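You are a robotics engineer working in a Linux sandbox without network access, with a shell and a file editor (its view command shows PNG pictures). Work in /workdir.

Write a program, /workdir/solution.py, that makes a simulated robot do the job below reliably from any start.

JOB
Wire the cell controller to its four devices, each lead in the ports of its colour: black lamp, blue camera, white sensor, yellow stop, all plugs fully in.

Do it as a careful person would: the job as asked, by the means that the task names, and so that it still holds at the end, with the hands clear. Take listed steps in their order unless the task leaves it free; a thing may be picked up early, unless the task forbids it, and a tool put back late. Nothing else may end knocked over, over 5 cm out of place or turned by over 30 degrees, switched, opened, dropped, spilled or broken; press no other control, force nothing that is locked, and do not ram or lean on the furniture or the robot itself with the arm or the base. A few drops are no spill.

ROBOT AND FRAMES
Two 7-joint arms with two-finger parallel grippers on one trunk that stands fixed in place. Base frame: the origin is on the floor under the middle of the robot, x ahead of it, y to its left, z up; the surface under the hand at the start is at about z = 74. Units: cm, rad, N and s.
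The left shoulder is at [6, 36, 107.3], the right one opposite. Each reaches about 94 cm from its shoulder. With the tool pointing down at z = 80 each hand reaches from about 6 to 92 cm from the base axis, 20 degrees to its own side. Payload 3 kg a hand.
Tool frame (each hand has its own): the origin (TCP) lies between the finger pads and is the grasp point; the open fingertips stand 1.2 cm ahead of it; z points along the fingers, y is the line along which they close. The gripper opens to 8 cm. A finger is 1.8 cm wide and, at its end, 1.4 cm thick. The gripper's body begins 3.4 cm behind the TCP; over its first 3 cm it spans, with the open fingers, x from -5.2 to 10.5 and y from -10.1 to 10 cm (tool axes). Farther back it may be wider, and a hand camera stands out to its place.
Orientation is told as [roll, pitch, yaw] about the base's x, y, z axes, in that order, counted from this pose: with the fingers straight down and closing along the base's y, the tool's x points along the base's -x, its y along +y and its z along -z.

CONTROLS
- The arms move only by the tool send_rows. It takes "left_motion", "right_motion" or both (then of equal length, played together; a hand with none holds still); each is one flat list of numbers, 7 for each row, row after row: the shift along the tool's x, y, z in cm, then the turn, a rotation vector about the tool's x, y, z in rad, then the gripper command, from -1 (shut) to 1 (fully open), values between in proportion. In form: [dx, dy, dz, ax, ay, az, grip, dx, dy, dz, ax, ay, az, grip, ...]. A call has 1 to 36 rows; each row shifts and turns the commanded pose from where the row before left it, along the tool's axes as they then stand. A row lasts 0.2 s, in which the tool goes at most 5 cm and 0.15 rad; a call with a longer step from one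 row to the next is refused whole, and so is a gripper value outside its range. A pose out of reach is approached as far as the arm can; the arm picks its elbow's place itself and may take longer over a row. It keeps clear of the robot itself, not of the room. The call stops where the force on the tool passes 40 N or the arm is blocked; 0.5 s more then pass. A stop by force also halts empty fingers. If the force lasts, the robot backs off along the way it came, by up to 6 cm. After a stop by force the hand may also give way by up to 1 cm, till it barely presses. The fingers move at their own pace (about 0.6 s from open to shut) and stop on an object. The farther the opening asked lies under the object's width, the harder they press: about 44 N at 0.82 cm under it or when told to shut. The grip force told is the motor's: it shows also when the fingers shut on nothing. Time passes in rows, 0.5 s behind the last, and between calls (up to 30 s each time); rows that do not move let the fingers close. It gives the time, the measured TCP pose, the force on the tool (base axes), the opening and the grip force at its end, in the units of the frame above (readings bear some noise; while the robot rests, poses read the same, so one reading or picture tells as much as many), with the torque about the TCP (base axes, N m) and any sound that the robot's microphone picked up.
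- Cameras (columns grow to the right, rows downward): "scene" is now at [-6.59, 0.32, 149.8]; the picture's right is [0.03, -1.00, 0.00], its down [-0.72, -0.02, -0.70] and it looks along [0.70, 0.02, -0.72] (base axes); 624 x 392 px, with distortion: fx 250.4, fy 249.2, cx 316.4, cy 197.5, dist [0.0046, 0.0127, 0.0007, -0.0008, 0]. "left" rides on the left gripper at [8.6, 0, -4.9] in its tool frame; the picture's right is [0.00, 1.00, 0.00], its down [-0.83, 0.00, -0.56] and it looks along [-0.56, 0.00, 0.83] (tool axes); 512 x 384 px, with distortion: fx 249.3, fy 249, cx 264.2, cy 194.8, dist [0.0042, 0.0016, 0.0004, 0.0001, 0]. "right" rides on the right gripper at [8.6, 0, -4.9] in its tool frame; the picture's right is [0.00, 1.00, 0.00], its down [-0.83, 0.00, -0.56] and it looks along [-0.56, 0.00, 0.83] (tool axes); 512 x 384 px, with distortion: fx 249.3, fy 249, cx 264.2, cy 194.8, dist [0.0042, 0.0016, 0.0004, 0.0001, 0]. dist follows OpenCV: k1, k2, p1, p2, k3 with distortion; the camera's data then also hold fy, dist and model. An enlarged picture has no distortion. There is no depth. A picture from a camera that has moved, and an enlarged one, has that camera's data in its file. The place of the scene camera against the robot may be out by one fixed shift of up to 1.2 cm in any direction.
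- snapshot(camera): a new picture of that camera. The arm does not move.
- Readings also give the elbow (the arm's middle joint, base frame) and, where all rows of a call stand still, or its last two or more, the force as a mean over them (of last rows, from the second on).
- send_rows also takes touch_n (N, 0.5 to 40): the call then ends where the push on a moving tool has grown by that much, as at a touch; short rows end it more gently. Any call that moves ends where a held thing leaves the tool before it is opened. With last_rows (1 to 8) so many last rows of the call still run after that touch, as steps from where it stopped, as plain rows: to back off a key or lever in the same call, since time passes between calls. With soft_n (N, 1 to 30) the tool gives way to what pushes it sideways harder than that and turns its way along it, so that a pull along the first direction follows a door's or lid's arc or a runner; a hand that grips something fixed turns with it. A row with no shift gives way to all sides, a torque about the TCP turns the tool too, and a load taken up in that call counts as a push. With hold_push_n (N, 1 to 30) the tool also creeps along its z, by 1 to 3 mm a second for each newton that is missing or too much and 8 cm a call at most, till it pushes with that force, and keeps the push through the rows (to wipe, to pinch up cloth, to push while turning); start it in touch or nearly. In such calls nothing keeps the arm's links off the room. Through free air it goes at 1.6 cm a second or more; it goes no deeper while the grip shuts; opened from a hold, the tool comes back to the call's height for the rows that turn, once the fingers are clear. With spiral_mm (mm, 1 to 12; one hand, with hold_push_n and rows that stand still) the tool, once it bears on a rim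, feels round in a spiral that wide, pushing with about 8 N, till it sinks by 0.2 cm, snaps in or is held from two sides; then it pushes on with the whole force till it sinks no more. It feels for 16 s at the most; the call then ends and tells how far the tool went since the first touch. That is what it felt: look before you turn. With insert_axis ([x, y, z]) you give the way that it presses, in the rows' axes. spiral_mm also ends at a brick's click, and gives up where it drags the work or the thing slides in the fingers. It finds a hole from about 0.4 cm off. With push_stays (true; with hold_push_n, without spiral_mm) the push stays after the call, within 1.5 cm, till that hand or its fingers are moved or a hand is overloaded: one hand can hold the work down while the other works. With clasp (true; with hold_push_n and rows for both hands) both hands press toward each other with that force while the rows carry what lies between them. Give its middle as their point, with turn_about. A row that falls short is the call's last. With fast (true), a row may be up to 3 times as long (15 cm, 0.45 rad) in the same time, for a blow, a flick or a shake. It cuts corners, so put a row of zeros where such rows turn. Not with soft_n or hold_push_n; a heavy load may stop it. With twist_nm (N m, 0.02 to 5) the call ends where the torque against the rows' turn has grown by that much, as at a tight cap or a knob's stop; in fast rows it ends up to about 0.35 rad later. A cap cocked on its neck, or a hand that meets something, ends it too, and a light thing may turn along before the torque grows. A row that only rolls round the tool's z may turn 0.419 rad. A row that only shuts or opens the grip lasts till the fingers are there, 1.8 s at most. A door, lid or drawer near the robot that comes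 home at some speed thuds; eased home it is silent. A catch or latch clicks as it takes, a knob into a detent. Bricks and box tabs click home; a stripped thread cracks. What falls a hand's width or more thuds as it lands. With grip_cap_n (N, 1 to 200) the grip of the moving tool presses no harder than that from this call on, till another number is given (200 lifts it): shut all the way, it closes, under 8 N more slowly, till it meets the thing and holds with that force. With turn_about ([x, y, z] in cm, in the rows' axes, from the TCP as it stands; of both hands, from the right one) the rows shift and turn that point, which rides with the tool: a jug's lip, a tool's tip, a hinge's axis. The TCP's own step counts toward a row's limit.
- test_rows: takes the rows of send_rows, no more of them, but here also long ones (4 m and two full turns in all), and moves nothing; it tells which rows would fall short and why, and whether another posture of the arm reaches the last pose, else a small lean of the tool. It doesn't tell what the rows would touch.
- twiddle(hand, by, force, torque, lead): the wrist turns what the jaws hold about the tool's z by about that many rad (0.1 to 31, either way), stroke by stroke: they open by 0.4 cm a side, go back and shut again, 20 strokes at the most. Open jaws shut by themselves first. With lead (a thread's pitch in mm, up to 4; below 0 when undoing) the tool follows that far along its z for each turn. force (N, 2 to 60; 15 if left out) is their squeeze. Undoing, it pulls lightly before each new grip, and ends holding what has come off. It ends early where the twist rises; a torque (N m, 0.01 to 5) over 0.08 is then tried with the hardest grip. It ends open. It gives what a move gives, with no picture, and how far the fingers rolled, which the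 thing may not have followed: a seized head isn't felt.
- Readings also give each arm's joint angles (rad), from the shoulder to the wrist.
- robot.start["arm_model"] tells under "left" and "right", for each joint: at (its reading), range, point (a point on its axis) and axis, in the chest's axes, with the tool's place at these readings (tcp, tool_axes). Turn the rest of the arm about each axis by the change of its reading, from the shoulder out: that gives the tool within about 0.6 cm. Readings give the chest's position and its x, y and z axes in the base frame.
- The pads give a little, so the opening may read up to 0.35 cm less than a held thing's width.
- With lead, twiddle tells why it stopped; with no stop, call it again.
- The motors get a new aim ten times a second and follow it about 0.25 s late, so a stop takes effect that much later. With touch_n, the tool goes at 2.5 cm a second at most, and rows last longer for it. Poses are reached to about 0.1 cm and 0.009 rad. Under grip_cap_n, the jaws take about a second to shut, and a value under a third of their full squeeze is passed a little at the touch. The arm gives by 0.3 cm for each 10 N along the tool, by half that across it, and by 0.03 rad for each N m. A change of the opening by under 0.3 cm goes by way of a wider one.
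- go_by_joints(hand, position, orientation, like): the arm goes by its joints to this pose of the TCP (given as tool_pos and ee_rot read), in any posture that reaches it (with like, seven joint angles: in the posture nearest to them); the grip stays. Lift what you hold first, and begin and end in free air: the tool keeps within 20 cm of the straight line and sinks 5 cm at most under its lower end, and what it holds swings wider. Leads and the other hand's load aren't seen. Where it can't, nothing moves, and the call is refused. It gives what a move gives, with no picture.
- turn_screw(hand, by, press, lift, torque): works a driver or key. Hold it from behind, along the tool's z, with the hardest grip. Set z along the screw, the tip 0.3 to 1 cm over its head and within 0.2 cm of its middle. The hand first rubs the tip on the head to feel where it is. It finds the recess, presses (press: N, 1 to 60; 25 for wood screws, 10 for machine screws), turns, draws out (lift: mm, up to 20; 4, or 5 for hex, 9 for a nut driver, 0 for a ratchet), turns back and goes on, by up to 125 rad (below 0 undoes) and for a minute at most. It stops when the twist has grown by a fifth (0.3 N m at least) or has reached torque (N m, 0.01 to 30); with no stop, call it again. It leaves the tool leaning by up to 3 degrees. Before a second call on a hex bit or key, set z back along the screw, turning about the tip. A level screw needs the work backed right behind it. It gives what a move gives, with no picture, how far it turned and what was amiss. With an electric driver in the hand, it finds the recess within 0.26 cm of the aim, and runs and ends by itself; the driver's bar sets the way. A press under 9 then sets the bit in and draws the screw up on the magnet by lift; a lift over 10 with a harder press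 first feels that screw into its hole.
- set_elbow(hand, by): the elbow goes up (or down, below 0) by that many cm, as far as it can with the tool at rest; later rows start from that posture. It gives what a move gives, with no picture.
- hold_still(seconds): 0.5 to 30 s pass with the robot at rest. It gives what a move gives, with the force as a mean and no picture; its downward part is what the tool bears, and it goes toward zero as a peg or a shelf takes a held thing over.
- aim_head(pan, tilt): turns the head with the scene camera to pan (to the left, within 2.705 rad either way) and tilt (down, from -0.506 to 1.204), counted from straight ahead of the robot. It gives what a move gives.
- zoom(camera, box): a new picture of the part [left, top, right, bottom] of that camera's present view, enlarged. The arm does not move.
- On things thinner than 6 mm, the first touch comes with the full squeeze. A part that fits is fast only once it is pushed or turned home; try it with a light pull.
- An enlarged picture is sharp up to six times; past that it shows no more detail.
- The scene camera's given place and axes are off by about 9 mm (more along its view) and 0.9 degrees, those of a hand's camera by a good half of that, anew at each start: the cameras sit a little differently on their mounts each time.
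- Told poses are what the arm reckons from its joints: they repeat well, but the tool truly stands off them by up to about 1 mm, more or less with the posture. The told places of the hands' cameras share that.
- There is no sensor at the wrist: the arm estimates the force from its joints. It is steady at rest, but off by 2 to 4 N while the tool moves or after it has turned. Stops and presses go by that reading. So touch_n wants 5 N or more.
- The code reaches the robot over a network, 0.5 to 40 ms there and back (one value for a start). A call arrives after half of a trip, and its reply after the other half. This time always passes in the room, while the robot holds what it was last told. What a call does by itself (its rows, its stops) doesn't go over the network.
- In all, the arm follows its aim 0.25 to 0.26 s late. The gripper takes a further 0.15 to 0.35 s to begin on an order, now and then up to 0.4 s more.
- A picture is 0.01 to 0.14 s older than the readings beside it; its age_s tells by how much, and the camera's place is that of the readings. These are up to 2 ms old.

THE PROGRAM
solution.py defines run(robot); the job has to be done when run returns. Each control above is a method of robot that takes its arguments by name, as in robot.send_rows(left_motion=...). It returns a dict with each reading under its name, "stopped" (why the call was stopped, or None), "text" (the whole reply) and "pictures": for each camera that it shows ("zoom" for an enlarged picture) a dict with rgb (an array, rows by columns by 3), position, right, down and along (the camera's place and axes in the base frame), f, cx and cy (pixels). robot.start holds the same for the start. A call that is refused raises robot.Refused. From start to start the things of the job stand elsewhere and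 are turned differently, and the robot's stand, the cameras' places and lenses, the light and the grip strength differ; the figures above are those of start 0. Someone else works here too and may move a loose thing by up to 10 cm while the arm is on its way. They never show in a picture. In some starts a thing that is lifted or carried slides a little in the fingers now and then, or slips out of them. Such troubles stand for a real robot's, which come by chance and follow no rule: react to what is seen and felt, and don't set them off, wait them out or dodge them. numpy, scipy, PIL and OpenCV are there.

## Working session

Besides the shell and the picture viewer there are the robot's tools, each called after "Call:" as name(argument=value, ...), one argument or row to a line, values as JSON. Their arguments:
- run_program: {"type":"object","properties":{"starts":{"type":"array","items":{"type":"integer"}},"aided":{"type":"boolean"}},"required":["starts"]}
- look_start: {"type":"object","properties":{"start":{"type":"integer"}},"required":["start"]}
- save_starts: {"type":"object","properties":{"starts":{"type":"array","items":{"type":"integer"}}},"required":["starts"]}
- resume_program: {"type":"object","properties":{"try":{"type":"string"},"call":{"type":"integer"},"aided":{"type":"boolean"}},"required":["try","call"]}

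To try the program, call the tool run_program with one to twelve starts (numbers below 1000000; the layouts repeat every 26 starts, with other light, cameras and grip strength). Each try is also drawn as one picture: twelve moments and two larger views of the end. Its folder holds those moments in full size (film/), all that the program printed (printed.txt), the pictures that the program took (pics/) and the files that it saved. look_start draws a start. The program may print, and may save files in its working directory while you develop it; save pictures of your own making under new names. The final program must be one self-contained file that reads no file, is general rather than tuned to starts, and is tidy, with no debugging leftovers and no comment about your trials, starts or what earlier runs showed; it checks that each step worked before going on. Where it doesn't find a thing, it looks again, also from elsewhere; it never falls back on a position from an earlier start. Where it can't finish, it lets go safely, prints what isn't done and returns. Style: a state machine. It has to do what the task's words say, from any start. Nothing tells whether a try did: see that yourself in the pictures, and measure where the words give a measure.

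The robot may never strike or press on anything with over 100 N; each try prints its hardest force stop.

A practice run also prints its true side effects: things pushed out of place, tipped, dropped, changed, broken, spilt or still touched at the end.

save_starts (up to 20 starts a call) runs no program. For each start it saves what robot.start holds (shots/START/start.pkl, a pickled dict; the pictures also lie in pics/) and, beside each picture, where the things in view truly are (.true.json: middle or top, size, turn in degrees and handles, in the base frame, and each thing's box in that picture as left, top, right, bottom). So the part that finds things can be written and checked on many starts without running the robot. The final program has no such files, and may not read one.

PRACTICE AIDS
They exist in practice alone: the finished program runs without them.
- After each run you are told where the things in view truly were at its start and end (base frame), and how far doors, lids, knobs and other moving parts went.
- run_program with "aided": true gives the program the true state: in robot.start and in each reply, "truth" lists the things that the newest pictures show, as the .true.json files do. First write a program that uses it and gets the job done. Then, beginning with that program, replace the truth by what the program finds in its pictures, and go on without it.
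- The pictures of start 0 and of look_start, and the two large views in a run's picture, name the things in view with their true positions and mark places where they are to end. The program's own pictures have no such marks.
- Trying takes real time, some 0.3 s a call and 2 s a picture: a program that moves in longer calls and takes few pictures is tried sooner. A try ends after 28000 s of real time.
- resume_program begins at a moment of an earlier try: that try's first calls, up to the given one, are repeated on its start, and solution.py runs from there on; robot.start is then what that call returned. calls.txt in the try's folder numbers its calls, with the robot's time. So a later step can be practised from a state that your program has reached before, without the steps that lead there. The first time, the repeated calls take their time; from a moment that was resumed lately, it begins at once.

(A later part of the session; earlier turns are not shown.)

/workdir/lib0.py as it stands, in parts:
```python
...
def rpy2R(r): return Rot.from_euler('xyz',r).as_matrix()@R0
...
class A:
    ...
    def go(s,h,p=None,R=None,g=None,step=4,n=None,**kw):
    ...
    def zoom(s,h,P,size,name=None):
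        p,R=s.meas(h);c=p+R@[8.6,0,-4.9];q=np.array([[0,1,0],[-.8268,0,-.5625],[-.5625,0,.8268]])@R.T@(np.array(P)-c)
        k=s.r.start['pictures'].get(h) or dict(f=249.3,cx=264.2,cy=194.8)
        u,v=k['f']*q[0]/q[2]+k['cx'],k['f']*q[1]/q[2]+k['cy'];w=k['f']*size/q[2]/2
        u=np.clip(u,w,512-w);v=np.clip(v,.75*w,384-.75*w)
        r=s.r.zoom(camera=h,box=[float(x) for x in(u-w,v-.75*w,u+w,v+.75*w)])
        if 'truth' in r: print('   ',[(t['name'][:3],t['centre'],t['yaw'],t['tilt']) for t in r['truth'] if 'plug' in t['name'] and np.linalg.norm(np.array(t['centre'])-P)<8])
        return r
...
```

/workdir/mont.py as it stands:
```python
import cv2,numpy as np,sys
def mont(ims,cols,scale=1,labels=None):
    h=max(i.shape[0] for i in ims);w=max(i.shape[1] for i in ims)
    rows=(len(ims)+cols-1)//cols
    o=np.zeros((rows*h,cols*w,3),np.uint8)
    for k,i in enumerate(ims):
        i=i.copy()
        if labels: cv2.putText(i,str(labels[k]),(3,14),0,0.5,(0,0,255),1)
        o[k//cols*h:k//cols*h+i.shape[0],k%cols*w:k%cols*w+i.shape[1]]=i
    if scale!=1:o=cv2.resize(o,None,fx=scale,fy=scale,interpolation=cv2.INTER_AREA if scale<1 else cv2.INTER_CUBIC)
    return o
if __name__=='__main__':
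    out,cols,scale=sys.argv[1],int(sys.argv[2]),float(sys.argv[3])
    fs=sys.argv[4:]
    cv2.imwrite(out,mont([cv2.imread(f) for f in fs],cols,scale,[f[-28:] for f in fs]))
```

```bash
cd /workdir; d=$(ls -d runs/* | tail -1); cat $d/printed.txt; python3 mont.py v/a.png 4 1 $(ls $d/pics/*.png | tail -n +4)
```

```text
go right [ 62. -10.  84.] [-0.   -0.8   1.57] -> [62.02, -10.03, 84.02] [-0.007, -0.801, 1.576] F [-1.7, -1.3, 0.0] gap 8.01 0.0 None t 3.1
go left [56.53  9.15 80.7 ] [ 0.    -0.45   1.623] -> [56.51, 9.11, 80.65] [0.004, -0.448, 1.623] F [2.9, -2.2, -4.6] gap 3.55 0.1 None t 6.3
go left [56.53  9.15 75.6 ] [ 0.    -0.45   1.623] -> [56.54, 9.16, 75.54] [0.004, -0.448, 1.621] F [1.0, -1.3, 1.6] gap 3.55 0.2 None t 8.8
go left [56.53  9.15 75.6 ] [ 0.    -0.45   1.623] -> [56.55, 9.17, 75.54] [0.004, -0.448, 1.621] F [0.9, -1.2, 1.7] gap 1.62 44.2 None t 9.9
go left [56.53  9.15 79.7 ] [ 0.    -0.45   1.623] -> [56.51, 9.13, 79.62] [0.004, -0.448, 1.621] F [0.2, -0.1, -1.9] gap 1.62 44.0 None t 11.0
go left [66.  15.  78.9] [ 0.   -0.45  0.  ] -> [65.98, 14.95, 78.84] [0.0, -0.45, 0.004] F [-2.1, 3.1, 2.3] gap 1.62 43.8 None t 14.0
go left [73.  15.  78.9] [ 0.   -0.45  0.  ] -> [73.02, 15.02, 78.91] [0.002, -0.45, 0.002] F [-1.8, 2.8, 2.1] gap 1.62 43.9 None t 15.3
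    [('blu', [73.7, 15.1, 78.1], -89.0, 90)]
go left [73.6 15.  78.9] [ 0.   -0.45  0.  ] -> [73.55, 14.98, 78.82] [0.002, -0.45, 0.002] F [-2.3, 3.2, 3.2] gap 1.62 44.1 None t 16.4
go left [73.9 15.  78.9] [ 0.   -0.45  0.  ] -> [73.85, 14.96, 78.81] [0.002, -0.45, 0.002] F [-1.4, 2.4, 3.0] gap 1.62 44.7 None t 17.3
go left [74.2 15.  78.9] [ 0.   -0.45  0.  ] -> [74.09, 14.97, 78.83] [0.002, -0.449, 0.001] F [-6.0, 3.0, 3.8] gap 1.62 43.6 None t 18.2
go left [74.5 15.  78.9] [ 0.   -0.45  0.  ] -> [74.36, 14.98, 78.82] [0.002, -0.449, 0.001] F [-6.5, 2.8, 2.8] gap 1.62 44.4 None t 19.1
go left [74.8 15.  78.9] [ 0.   -0.45  0.  ] -> [74.53, 14.97, 78.83] [0.003, -0.447, 0.001] F [-12.1, 3.4, 4.4] gap 1.62 44.0 None t 20.1
go left [75.  15.  78.9] [ 0.   -0.45  0.  ] -> [74.76, 14.97, 78.81] [0.003, -0.447, 0.001] F [-10.9, 2.6, 3.4] gap 1.62 43.7 None t 21.0
   EXTRA {'heard': 'snap'}
go left [75.2 15.  78.9] [ 0.   -0.45  0.  ] -> [74.96, 14.98, 78.81] [0.003, -0.447, 0.001] F [-11.6, 3.0, 4.7] gap 1.62 44.1 None t 21.9
go left [75.4 15.  78.9] [ 0.   -0.45  0.  ] -> [74.99, 14.98, 78.82] [0.003, -0.445, 0.0] F [-18.6, 4.1, 6.3] gap 1.62 43.6 None t 22.8
go left [75.6 15.  78.9] [ 0.   -0.45  0.  ] -> [75.0, 14.98, 78.82] [0.003, -0.443, -0.002] F [-23.8, 4.5, 7.2] gap 1.62 43.9 None t 23.5
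    [('blu', [75.6, 15.0, 78.0], -89.0, 90)]
    [('blu', [75.6, 15.0, 78.0], -89.0, 90)]
go left [75.1 15.  78.9] [ 0.   -0.45  0.  ] -> [75.0, 14.99, 78.81] [0.003, -0.449, 0.0] F [-7.8, 2.5, 3.7] gap 1.62 43.8 None t 24.7
go left [74.9 15.  78.9] [ 0.   -0.45  0.  ] -> [74.99, 14.99, 78.81] [0.002, -0.45, 0.0] F [-1.9, 1.7, 2.4] gap 1.62 43.4 None t 25.4
go left [74.7 15.  78.9] [ 0.   -0.45  0.  ] -> [74.98, 14.99, 78.8] [0.0, -0.452, 0.002] F [4.3, 1.2, 1.1] gap 1.62 44.1 None t 26.3
go left [74.5 15.  78.9] [ 0.   -0.45  0.  ] -> [74.84, 15.0, 78.8] [0.0, -0.454, 0.002] F [7.5, 1.0, 0.4] gap 1.62 44.0 None t 27.2
go left [74.3 15.  78.9] [ 0.   -0.45  0.  ] -> [74.68, 15.0, 78.81] [0.0, -0.454, 0.002] F [7.8, 1.0, 0.3] gap 1.62 44.3 None t 28.1
go left [74.  15.  78.9] [ 0.   -0.45  0.  ] -> [74.17, 15.02, 78.81] [0.002, -0.452, 0.002] F [2.4, 2.1, 2.6] gap 1.62 44.2 None t 29.0
   EXTRA {'heard': 'pop'}
go left [73.5 15.  78.9] [ 0.   -0.45  0.  ] -> [73.51, 15.02, 78.77] [0.002, -0.45, 0.002] F [0.0, 3.1, 2.2] gap 1.62 44.2 None t 30.1
go left [73.  15.  78.9] [ 0.   -0.45  0.  ] -> [73.06, 14.97, 78.85] [0.002, -0.452, 0.002] F [0.1, 3.3, 2.3] gap 1.62 44.0 None t 31.3
    [('blu', [73.7, 15.0, 78.0], -90.0, 90)]
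```

View /workdir/v/a.png

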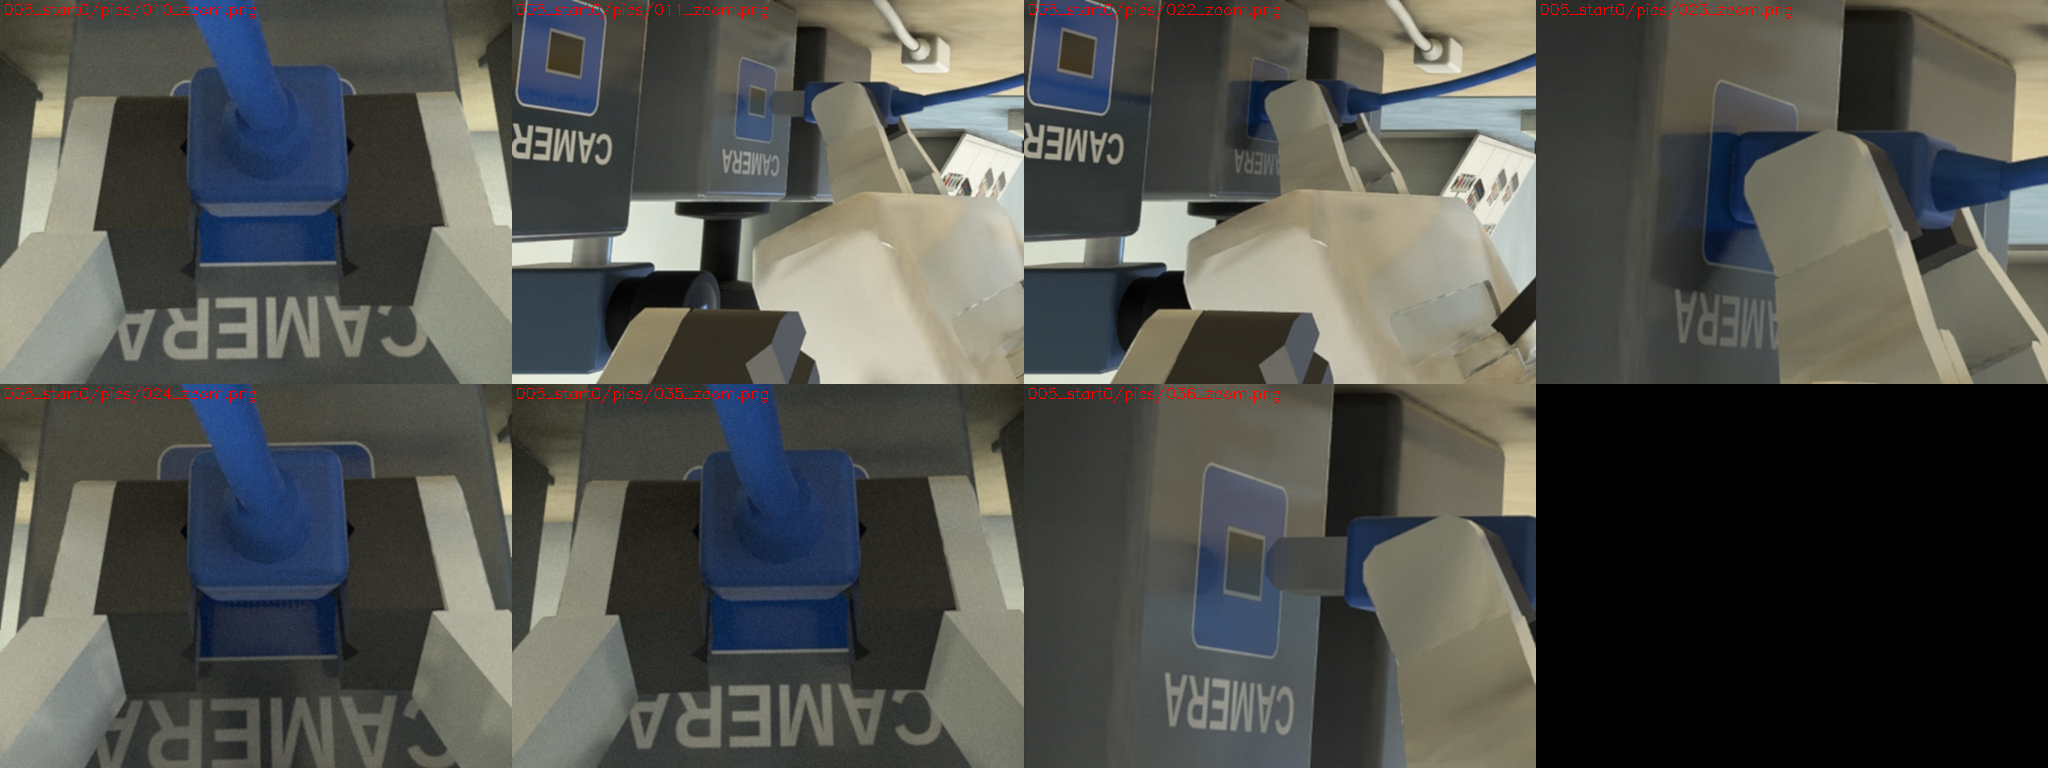

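```bash
cd /workdir; cat > exp1.py <<'E'
P=-0.45
TIP={'blue':1.3,'black':1.0,'white':.9,'yellow':3.0}
def plug(a,col,side):
    T=a.last.get('truth') or a.r.start['truth']
    t=sorted([t for t in T if t['name']==col+' plug'],key=lambda t:t['centre'][1])[-1 if side=='left' else 0]
    yaw=np.radians(t['yaw']+90);yaw=(yaw+np.pi)%(2*np.pi)-np.pi
    ax=np.array([np.cos(yaw),np.sin(yaw),0])
    return np.array(t['centre'])-ax*(TIP[col]-1)/2,yaw,ax
def pick(a,h,col,side):
    c,yaw,ax=plug(a,col,side);c=c-ax*.5
    a.go(h,c+[0,0,8],[0,P,yaw],g=-0.1)
    a.go(h,c+[0,0,0.9],[0,P,yaw],step=2)
    r=a.go(h,g=-1);dz=r[h+'_tool_pos'][2]-74.7
    a.go(h,c+[0,0,5],[0,P,yaw],step=2)
    return dz
def tol(a,h,col,y,dz,tests):
    x0=75-TIP[col]-.7
    a.go(h,[62,y,78+dz],[0,P,0],step=3)
    tip=rpy2R([0,P,0]).T@[2+TIP[col],0,-dz]
    for dy,ddz,r,p,w in tests:
        print('TEST',col,dy,ddz,r,p,w)
        R=Rot.from_euler('xyz',[r,p,w]).as_matrix()@rpy2R([0,P,0])
        T=lambda x:np.array([x,y+dy,78+ddz])-R@tip
        a.go(h,T(76.4),R,step=3)
        a.go(h,T(77+TIP[col]+.7),R,step=.25,touch_n=20)
        a.go(h,T(76),R,step=.6)
    a.r.zoom(camera=h,box=[180,250,350,380]);a.zoom(h,[74,y,78],10)
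TESTS=[(0,0,0,0,0),(.12,0,0,0,0),(-.2,0,0,0,0),(0,.12,0,0,0),(0,-.2,0,0,0),(0,0,0,.06,0),(0,0,0.1,0,0),(0,0,0,0,0.08),(0,0,0,-.12,0),(.3,0,0,0,0),(0,0,0,0,0)]
def run(robot):
    a=A(robot)
    y0=[t for t in robot.start['truth'] if t['name']=='yellow plug'][0]['centre']
    if abs(y0[0]-58.3)<.3:
        a.go('right',[45,-40,95],[0,0,0])
        dz=pick(a,'left','black','left');tol(a,'left','black',25,dz,TESTS)
    elif abs(y0[0]-51.6)<.3:
        a.go('left',[45,40,95],[0,0,0])
        dz=pick(a,'right','yellow','right');tol(a,'right','yellow',-25,dz,TESTS)
    else:
        for h,pp in (('left',-.45),('right',-.52)):
            c,yaw,ax=plug(a,'white',h)
            a.go(h,[70,c[1],82],[0,pp,0],g=-1)
            a.go(h,[74,c[1],78.5],[0,pp,0],step=2)
            a.go(h,[75.45,c[1],77.5],[0,pp,0],step=.3,touch_n=6)
            robot.snapshot(camera=h)
            r=a.go(h,[75.45,c[1],76],[0,pp,0],step=.15,touch_n=6)
            a.zoom(h,c,10)
            p=np.array(r[h+'_tool_pos'])
            a.go(h,p+[-2,0,-.15],[0,pp,0],step=.5)
            a.zoom(h,c-[2,0,0],10)
            a.go(h,p+[-12,0,-.15],[0,pp,0],step=1)
            a.zoom(h,c-[12,0,0],10)
            a.go(h,p+[-12,0,8],[0,pp,0])
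            robot.snapshot(camera=h)
            a.last=dict(a.last,truth=robot.snapshot(camera='scene')['truth'])
E
cat lib0.py exp1.py > solution.py
```

```text
(no output)
```

Call:
run_program(
  starts=[0,8,14],
  aided=true,
)

```text
start 0: the program ran to its end; ended at 62 s after 41 calls; force stops 0; side effects: cell black lead a is still touched; picture: runs/006_start0/film.png
truly, at the start (base frame, cm): yellow lead middle [52.5, 7.5, 74.3]; yellow plug middle [58.3, 31.8, 74.7], turned -14.0 degrees; yellow plug middle [46.3, -16.7, 74.7], turned 166.0 degrees; blue lead middle [57.7, -14.3, 74.3]; blue plug middle [56.5, 9.8, 74.7], turned 3.0 degrees; blue plug middle [59.3, -38.4, 74.7], turned -177.0 degrees; black lead middle [65.3, 5.3, 74.3]; black plug middle [65.1, 29.3, 74.7], turned 0.0 degrees; black plug middle [65.1, -18.6, 74.7], turned 180.0 degrees; white lead middle [72.6, 1.4, 74.3]; white plug middle [73.6, 25.4, 74.7], turned -2.0 degrees; white plug middle [72.1, -22.5, 74.7], turned 178.0 degrees; thumb nut middle [67.5, -56.5, 74.7], turned 90.0 degrees; palm cover middle [57.0, -57.9, 74.4], turned -2.0 degrees; thumb nut middle [73.7, -56.5, 74.7], turned 90.0 degrees
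truly, at the end (base frame, cm): yellow lead middle [52.5, 7.5, 74.3]; yellow plug middle [58.3, 31.8, 74.7], turned -14.0 degrees; yellow plug middle [46.3, -16.7, 74.7], turned 166.0 degrees; blue lead middle [57.7, -14.3, 74.3]; blue plug middle [56.5, 9.8, 74.7], turned 3.0 degrees; blue plug middle [59.3, -38.4, 74.7], turned -177.0 degrees; black lead middle [63.3, 8.2, 75.1]; black plug middle [73.7, 25.1, 78.0], turned -90.0 degrees; black plug middle [64.4, -14.9, 74.7], turned -167.0 degrees; white lead middle [72.6, 1.4, 74.3]; white plug middle [73.6, 25.4, 74.7], turned -2.0 degrees; white plug middle [72.1, -22.5, 74.7], turned 178.0 degrees; palm cover middle [57.0, -57.9, 74.4], turned -2.0 degrees; thumb nut middle [67.5, -56.5, 74.7], turned 90.0 degrees; gripper palm middle [55.7, -70.0, 76.0], turned -87.0 degrees; left gripper finger middle [69.8, -64.9, 75.6], turned -90.0 degrees
] [ 0.   -0.57  0.  ] -> [73.39, 24.78, 78.5] [0.0, -0.576, -0.007] F [-0.4, -0.1, 0.3] gap 1.62 43.8 None t 49.5
   EXTRA {'heard': 'snap', 'stopped in row 9 (left hand)': "the force on the tool changed by as much as was asked; the commanded pose now lies on the row's line, as far along as the tool got"}
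go left [75.62 25.   78.52] [ 0.   -0.57  0.  ] -> [74.66, 25.01, 78.55] [0.003, -0.571, 0.0] F [4.8, 2.3, 0.6] gap 1.62 43.7 stopped in row 9 (left hand): the force on the tool changed by as much as was asked; the commanded pose now lies on the row's line, as far along as the tool got t 51.8
   EXTRA {'heard': 'pop'}
go left [72.92 25.   78.52] [ 0.   -0.57  0.  ] -> [72.69, 24.79, 78.41] [-0.007, -0.571, -0.003] F [0.4, 1.4, -0.8] gap 1.62 44.4 None t 52.9
TEST black 0.3 0 0 0 0
go left [73.4  25.3  78.89] [ 0.   -0.45  0.  ] -> [73.22, 25.04, 78.83] [-0.005, -0.449, -0.002] F [1.2, 0.3, -0.8] gap 1.62 44.5 None t 53.8
   EXTRA {'heard': 'snap', 'stopped in row 10 (left hand)': "the force on the tool changed by as much as was asked; the commanded pose now lies on the row's line, as far along as the tool got"}
go left [75.7  25.3  78.89] [ 0.   -0.45  0.  ] -> [74.89, 25.03, 78.9] [-0.005, -0.449, 0.0] F [-3.3, 0.8, 0.4] gap 1.62 43.6 stopped in row 10 (left hand): the force on the tool changed by as much as was asked; the commanded pose now lies on the row's line, as far along as the tool got t 56.5
   EXTRA {'heard': 'pop'}
go left [73.   25.3  78.89] [ 0.   -0.45  0.  ] -> [73.1, 25.41, 78.81] [0.003, -0.452, -0.003] F [-0.8, 0.0, 1.8] gap 1.62 44.0 None t 57.8
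TEST black 0 0 0 0 0
go left [73.4  25.   78.89] [ 0.   -0.45  0.  ] -> [73.39, 25.07, 78.76] [0.003, -0.45, -0.005] F [-1.5, 0.5, 0.9] gap 1.62 43.9 None t 58.5
   EXTRA {'heard': 'snap', 'stopped in row 10 (left hand)': "the force on the tool changed by as much as was asked; the commanded pose now lies on the row's line, as far along as the tool got"}
go left [75.7  25.   78.89] [ 0.   -0.45  0.  ] -> [74.88, 25.02, 78.89] [0.005, -0.447, -0.005] F [-2.0, -1.0, -0.1] gap 1.62 43.7 stopped in row 10 (left hand): the force on the tool changed by as much as was asked; the commanded pose now lies on the row's line, as far along as the tool got t 61.1
   EXTRA {'heard': 'pop'}
go left [73.   25.   78.89] [ 0.   -0.45  0.  ] -> [73.13, 25.06, 78.84] [-0.005, -0.451, 0.0] F [3.0, 0.2, -1.4] gap 1.62 43.9 None t 62.4
    [('bla', [73.7, 25.1, 78.0], -90.0, 90), ('whi', [73.6, 25.4, 74.7], -2.0, 90)]

start 8: the program ran to its end; ended at 84 s after 41 calls; force stops 0; side effects: cell yellow lead b is still touched; picture: runs/006_start8/film.png
truly, at the start (base frame, cm): yellow lead middle [51.9, 14.0, 74.3]; yellow plug middle [51.6, 39.0, 74.7], turned 0.0 degrees; yellow plug middle [51.8, -11.0, 74.7], turned -180.0 degrees; blue lead middle [55.7, 5.8, 74.3]; blue plug middle [54.4, 29.9, 74.7], turned 3.0 degrees; blue plug middle [57.2, -18.3, 74.7], turned -177.0 degrees; black lead middle [62.9, -5.7, 74.3]; black plug middle [63.8, 18.3, 74.7], turned -3.0 degrees; black plug middle [61.6, -29.6, 74.7], turned 177.0 degrees; white lead middle [69.1, 4.2, 74.3]; white plug middle [70.0, 28.1, 74.7], turned -2.0 degrees; white plug middle [68.5, -19.7, 74.7], turned 178.0 degrees
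truly, at the end (base frame, cm): yellow lead middle [56.0, -11.5, 75.3]; yellow plug middle [50.0, 11.7, 74.7], turned 8.0 degrees; yellow plug middle [72.5, -25.2, 78.1], turned -90.0 degrees; blue lead middle [55.0, 5.8, 74.3]; blue plug middle [54.4, 29.9, 74.7], turned 3.0 degrees; blue plug middle [53.4, -18.2, 74.7], turned 172.0 degrees; black lead middle [62.9, -5.7, 74.3]; black plug middle [63.8, 18.3, 74.7], turned -3.0 degrees; black plug middle [61.6, -29.6, 74.7], turned 177.0 degrees; white lead middle [69.1, 4.2, 74.3]; white plug middle [70.0, 28.1, 74.7], turned -2.0 degrees; white plug middle [68.5, -19.7, 74.7], turned 178.0 degrees; thumb nut middle [73.7, -46.5, 74.7], turned 90.0 degrees; thumb nut middle [67.5, -46.5, 74.7], turned 90.0 degrees; palm cover middle [57.0, -47.9, 74.4], turned -2.0 degrees; left gripper finger middle [69.8, -54.9, 75.6], turned -90.0 degrees
o right [ 71.33 -25.    78.28] [ 0.   -0.57  0.  ] -> [71.38, -25.29, 78.39] [-0.005, -0.573, 0.01] F [-0.7, -1.6, 0.8] gap 1.61 43.8 None t 65.7
   EXTRA {'stopped in row 12 (right hand)': "the force on the tool changed by as much as was asked; the commanded pose now lies on the row's line, as far along as the tool got"}
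go right [ 75.63 -25.    78.28] [ 0.   -0.57  0.  ] -> [73.18, -25.0, 78.35] [-0.005, -0.568, 0.016] F [3.4, 3.4, 0.1] gap 1.61 44.1 stopped in row 12 (right hand): the force on the tool changed by as much as was asked; the commanded pose now lies on the row's line, as far along as the tool got t 68.6
go right [ 70.93 -25.    78.28] [ 0.   -0.57  0.  ] -> [70.92, -25.34, 78.28] [-0.002, -0.572, -0.004] F [0.6, 1.3, -1.4] gap 1.61 44.0 None t 69.9
TEST yellow 0.3 0 0 0 0
go right [ 71.4  -24.7   78.88] [ 0.   -0.45  0.  ] -> [71.32, -24.97, 78.82] [-0.003, -0.457, -0.005] F [-0.1, 1.3, -0.5] gap 1.61 44.2 None t 70.6
   EXTRA {'heard': 'snap', 'stopped in row 18 (right hand)': "the force on the tool changed by as much as was asked; the commanded pose now lies on the row's line, as far along as the tool got"}
go right [ 75.7  -24.7   78.88] [ 0.   -0.45  0.  ] -> [75.08, -24.94, 78.87] [-0.003, -0.447, 0.0] F [-1.9, 1.7, 0.2] gap 1.61 44.1 stopped in row 18 (right hand): the force on the tool changed by as much as was asked; the commanded pose now lies on the row's line, as far along as the tool got t 75.2
   EXTRA {'heard': 'pop'}
go right [ 71.   -24.7   78.88] [ 0.   -0.45  0.  ] -> [71.07, -24.78, 78.99] [0.0, -0.455, -0.007] F [1.0, 0.5, -0.9] gap 1.61 44.0 None t 77.1
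TEST yellow 0 0 0 0 0
go right [ 71.4  -25.    78.88] [ 0.   -0.45  0.  ] -> [71.5, -25.12, 78.98] [0.0, -0.455, -0.007] F [0.2, 0.1, -0.6] gap 1.61 43.9 None t 77.8
   EXTRA {'heard': 'snap', 'stopped in row 18 (right hand)': "the force on the tool changed by as much as was asked; the commanded pose now lies on the row's line, as far along as the tool got"}
go right [ 75.7  -25.    78.88] [ 0.   -0.45  0.  ] -> [75.09, -24.96, 78.89] [0.002, -0.447, 0.0] F [-0.1, 2.1, -2.0] gap 1.61 44.5 stopped in row 18 (right hand): the force on the tool changed by as much as was asked; the commanded pose now lies on the row's line, as far along as the tool got t 82.2
   EXTRA {'heard': 'pop'}
go right [ 71.   -25.    78.88] [ 0.   -0.45  0.  ] -> [71.06, -25.18, 79.03] [0.003, -0.458, -0.011] F [1.1, 0.3, -0.2] gap 1.61 44.0 None t 84.1
    [('yel', [72.5, -25.2, 78.1], -90.0, 91)]

start 14: the program ran to its end; ended at 26 s after 26 calls; force stops 0; side effects: none; picture: runs/006_start14/film.png
truly, at the start (base frame, cm): yellow lead middle [52.3, 5.8, 74.3]; yellow plug middle [49.5, 30.6, 74.7], turned 6.0 degrees; yellow plug middle [54.7, -19.1, 74.7], turned -174.0 degrees; blue lead middle [57.5, -4.2, 74.3]; blue plug middle [58.0, 19.9, 74.7], turned -1.0 degrees; blue plug middle [57.3, -28.4, 74.7], turned 179.0 degrees; black lead middle [69.1, 11.6, 74.3]; black plug middle [72.4, 35.4, 74.7], turned -8.0 degrees; black plug middle [65.6, -12.1, 74.7], turned 172.0 degrees; white lead middle [73.5, -11.4, 74.3]; white plug middle [76.0, 12.0, 74.7], turned -17.0 degrees; white plug middle [76.4, -35.0, 74.7], turned -170.0 degrees; thumb nut middle [67.5, -51.5, 74.7], turned 90.0 degrees; palm cover middle [57.0, -52.9, 74.4], turned -2.0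 degrees; thumb nut middle [73.7, -51.5, 74.7], turned 90.0 degrees
truly, at the end (base frame, cm): yellow lead middle [52.3, 5.8, 74.3]; yellow plug middle [49.5, 30.6, 74.7], turned 6.0 degrees; yellow plug middle [54.7, -19.1, 74.7], turned -174.0 degrees; blue lead middle [57.5, -4.2, 74.3]; blue plug middle [58.0, 19.9, 74.7], turned -1.0 degrees; blue plug middle [57.3, -28.4, 74.7], turned 179.0 degrees; black lead middle [69.1, 11.6, 74.3]; black plug middle [72.4, 35.4, 74.7], turned -8.0 degrees; black plug middle [65.6, -12.1, 74.7], turned 172.0 degrees; white lead middle [73.4, -11.4, 74.3]; white plug middle [75.5, 12.1, 74.7], turned -15.0 degrees; white plug middle [76.4, -35.1, 74.7], turned -170.0 degrees; thumb nut middle [67.5, -51.5, 74.7], turned 90.0 degrees; palm cover middle [57.0, -52.9, 74.4], turned -2.0 degrees; thumb nut middle [73.7, -51.5, 74.7], turned 90.0 degrees; left gripper finger middle [69.8, -59.9, 75.6], turned -90.0 degrees
002, -0.452, 0.0] F [1.8, 0.2, -1.5] gap 0.0 27.4 None t 5.5
   EXTRA {'stopped in row 6 (left hand)': "the force on the tool changed by as much as was asked; the commanded pose now lies on the row's line, as far along as the tool got"}
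go left [75.45 12.05 76.  ] [ 0.   -0.45  0.  ] -> [75.47, 12.06, 76.88] [0.002, -0.452, 0.0] F [-0.8, -0.4, 2.1] gap 0.0 27.2 stopped in row 6 (left hand): the force on the tool changed by as much as was asked; the commanded pose now lies on the row's line, as far along as the tool got t 7.2
    [('whi', [76.0, 12.0, 74.7], -17.0, 90)]
go left [73.47 12.06 76.73] [ 0.   -0.45  0.  ] -> [73.53, 12.08, 76.76] [0.002, -0.452, 0.0] F [0.5, 1.1, 1.9] gap 0.0 27.5 None t 8.8
    [('whi', [75.5, 12.1, 74.7], -15.0, 90)]
go left [63.47 12.06 76.73] [ 0.   -0.45  0.  ] -> [63.53, 12.16, 76.7] [-0.002, -0.447, 0.002] F [-0.1, -1.7, 2.0] gap 0.0 27.3 None t 11.4
    []
go left [63.47 12.06 84.88] [ 0.   -0.45  0.  ] -> [63.47, 12.09, 84.85] [0.0, -0.445, 0.002] F [-1.5, -0.7, 0.8] gap 0.0 27.3 None t 12.6
go right [ 70.   -35.15  82.  ] [ 0.   -0.52  0.  ] -> [70.01, -35.24, 81.95] [0.004, -0.517, -0.005] F [-1.2, 0.4, 0.0] gap 0.0 24.3 None t 15.0
go right [ 74.   -35.15  78.5 ] [ 0.   -0.52  0.  ] -> [74.02, -35.22, 78.58] [0.004, -0.517, -0.005] F [-1.0, -0.2, 0.2] gap 0.0 24.5 None t 16.1
go right [ 75.45 -35.15  77.5 ] [ 0.   -0.52  0.  ] -> [75.45, -35.2, 77.52] [0.003, -0.517, -0.007] F [0.3, 0.9, 0.0] gap 0.0 24.5 None t 17.9
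   EXTRA {'stopped in row 8 (right hand)': "the force on the tool changed by as much as was asked; the commanded pose now lies on the row's line, as far along as the tool got"}
go right [ 75.45 -35.15  76.  ] [ 0.   -0.52  0.  ] -> [75.43, -35.25, 76.87] [0.003, -0.517, -0.007] F [-0.4, -1.0, 0.4] gap 0.0 24.8 stopped in row 8 (right hand): the force on the tool changed by as much as was asked; the commanded pose now lies on the row's line, as far along as the tool got t 20.1
    [('whi', [76.4, -35.1, 74.7], -170.0, 90)]
go right [ 73.43 -35.25  76.72] [ 0.   -0.52  0.  ] -> [73.44, -35.2, 76.69] [-0.007, -0.52, 0.007] F [0.5, -0.2, -1.3] gap 0.0 24.7 None t 21.7
    [('whi', [76.4, -35.1, 74.7], -170.0, 90)]
go right [ 63.43 -35.25  76.72] [ 0.   -0.52  0.  ] -> [63.43, -35.25, 76.66] [-0.007, -0.52, 0.007] F [0.5, -1.0, -1.1] gap 0.0 24.2 None t 24.3
    []
go right [ 63.43 -35.25  84.87] [ 0.   -0.52  0.  ] -> [63.36, -35.29, 84.83] [-0.007, -0.52, 0.007] F [-0.4, 0.8, -0.4] gap 0.0 25.2 None t 25.5
```

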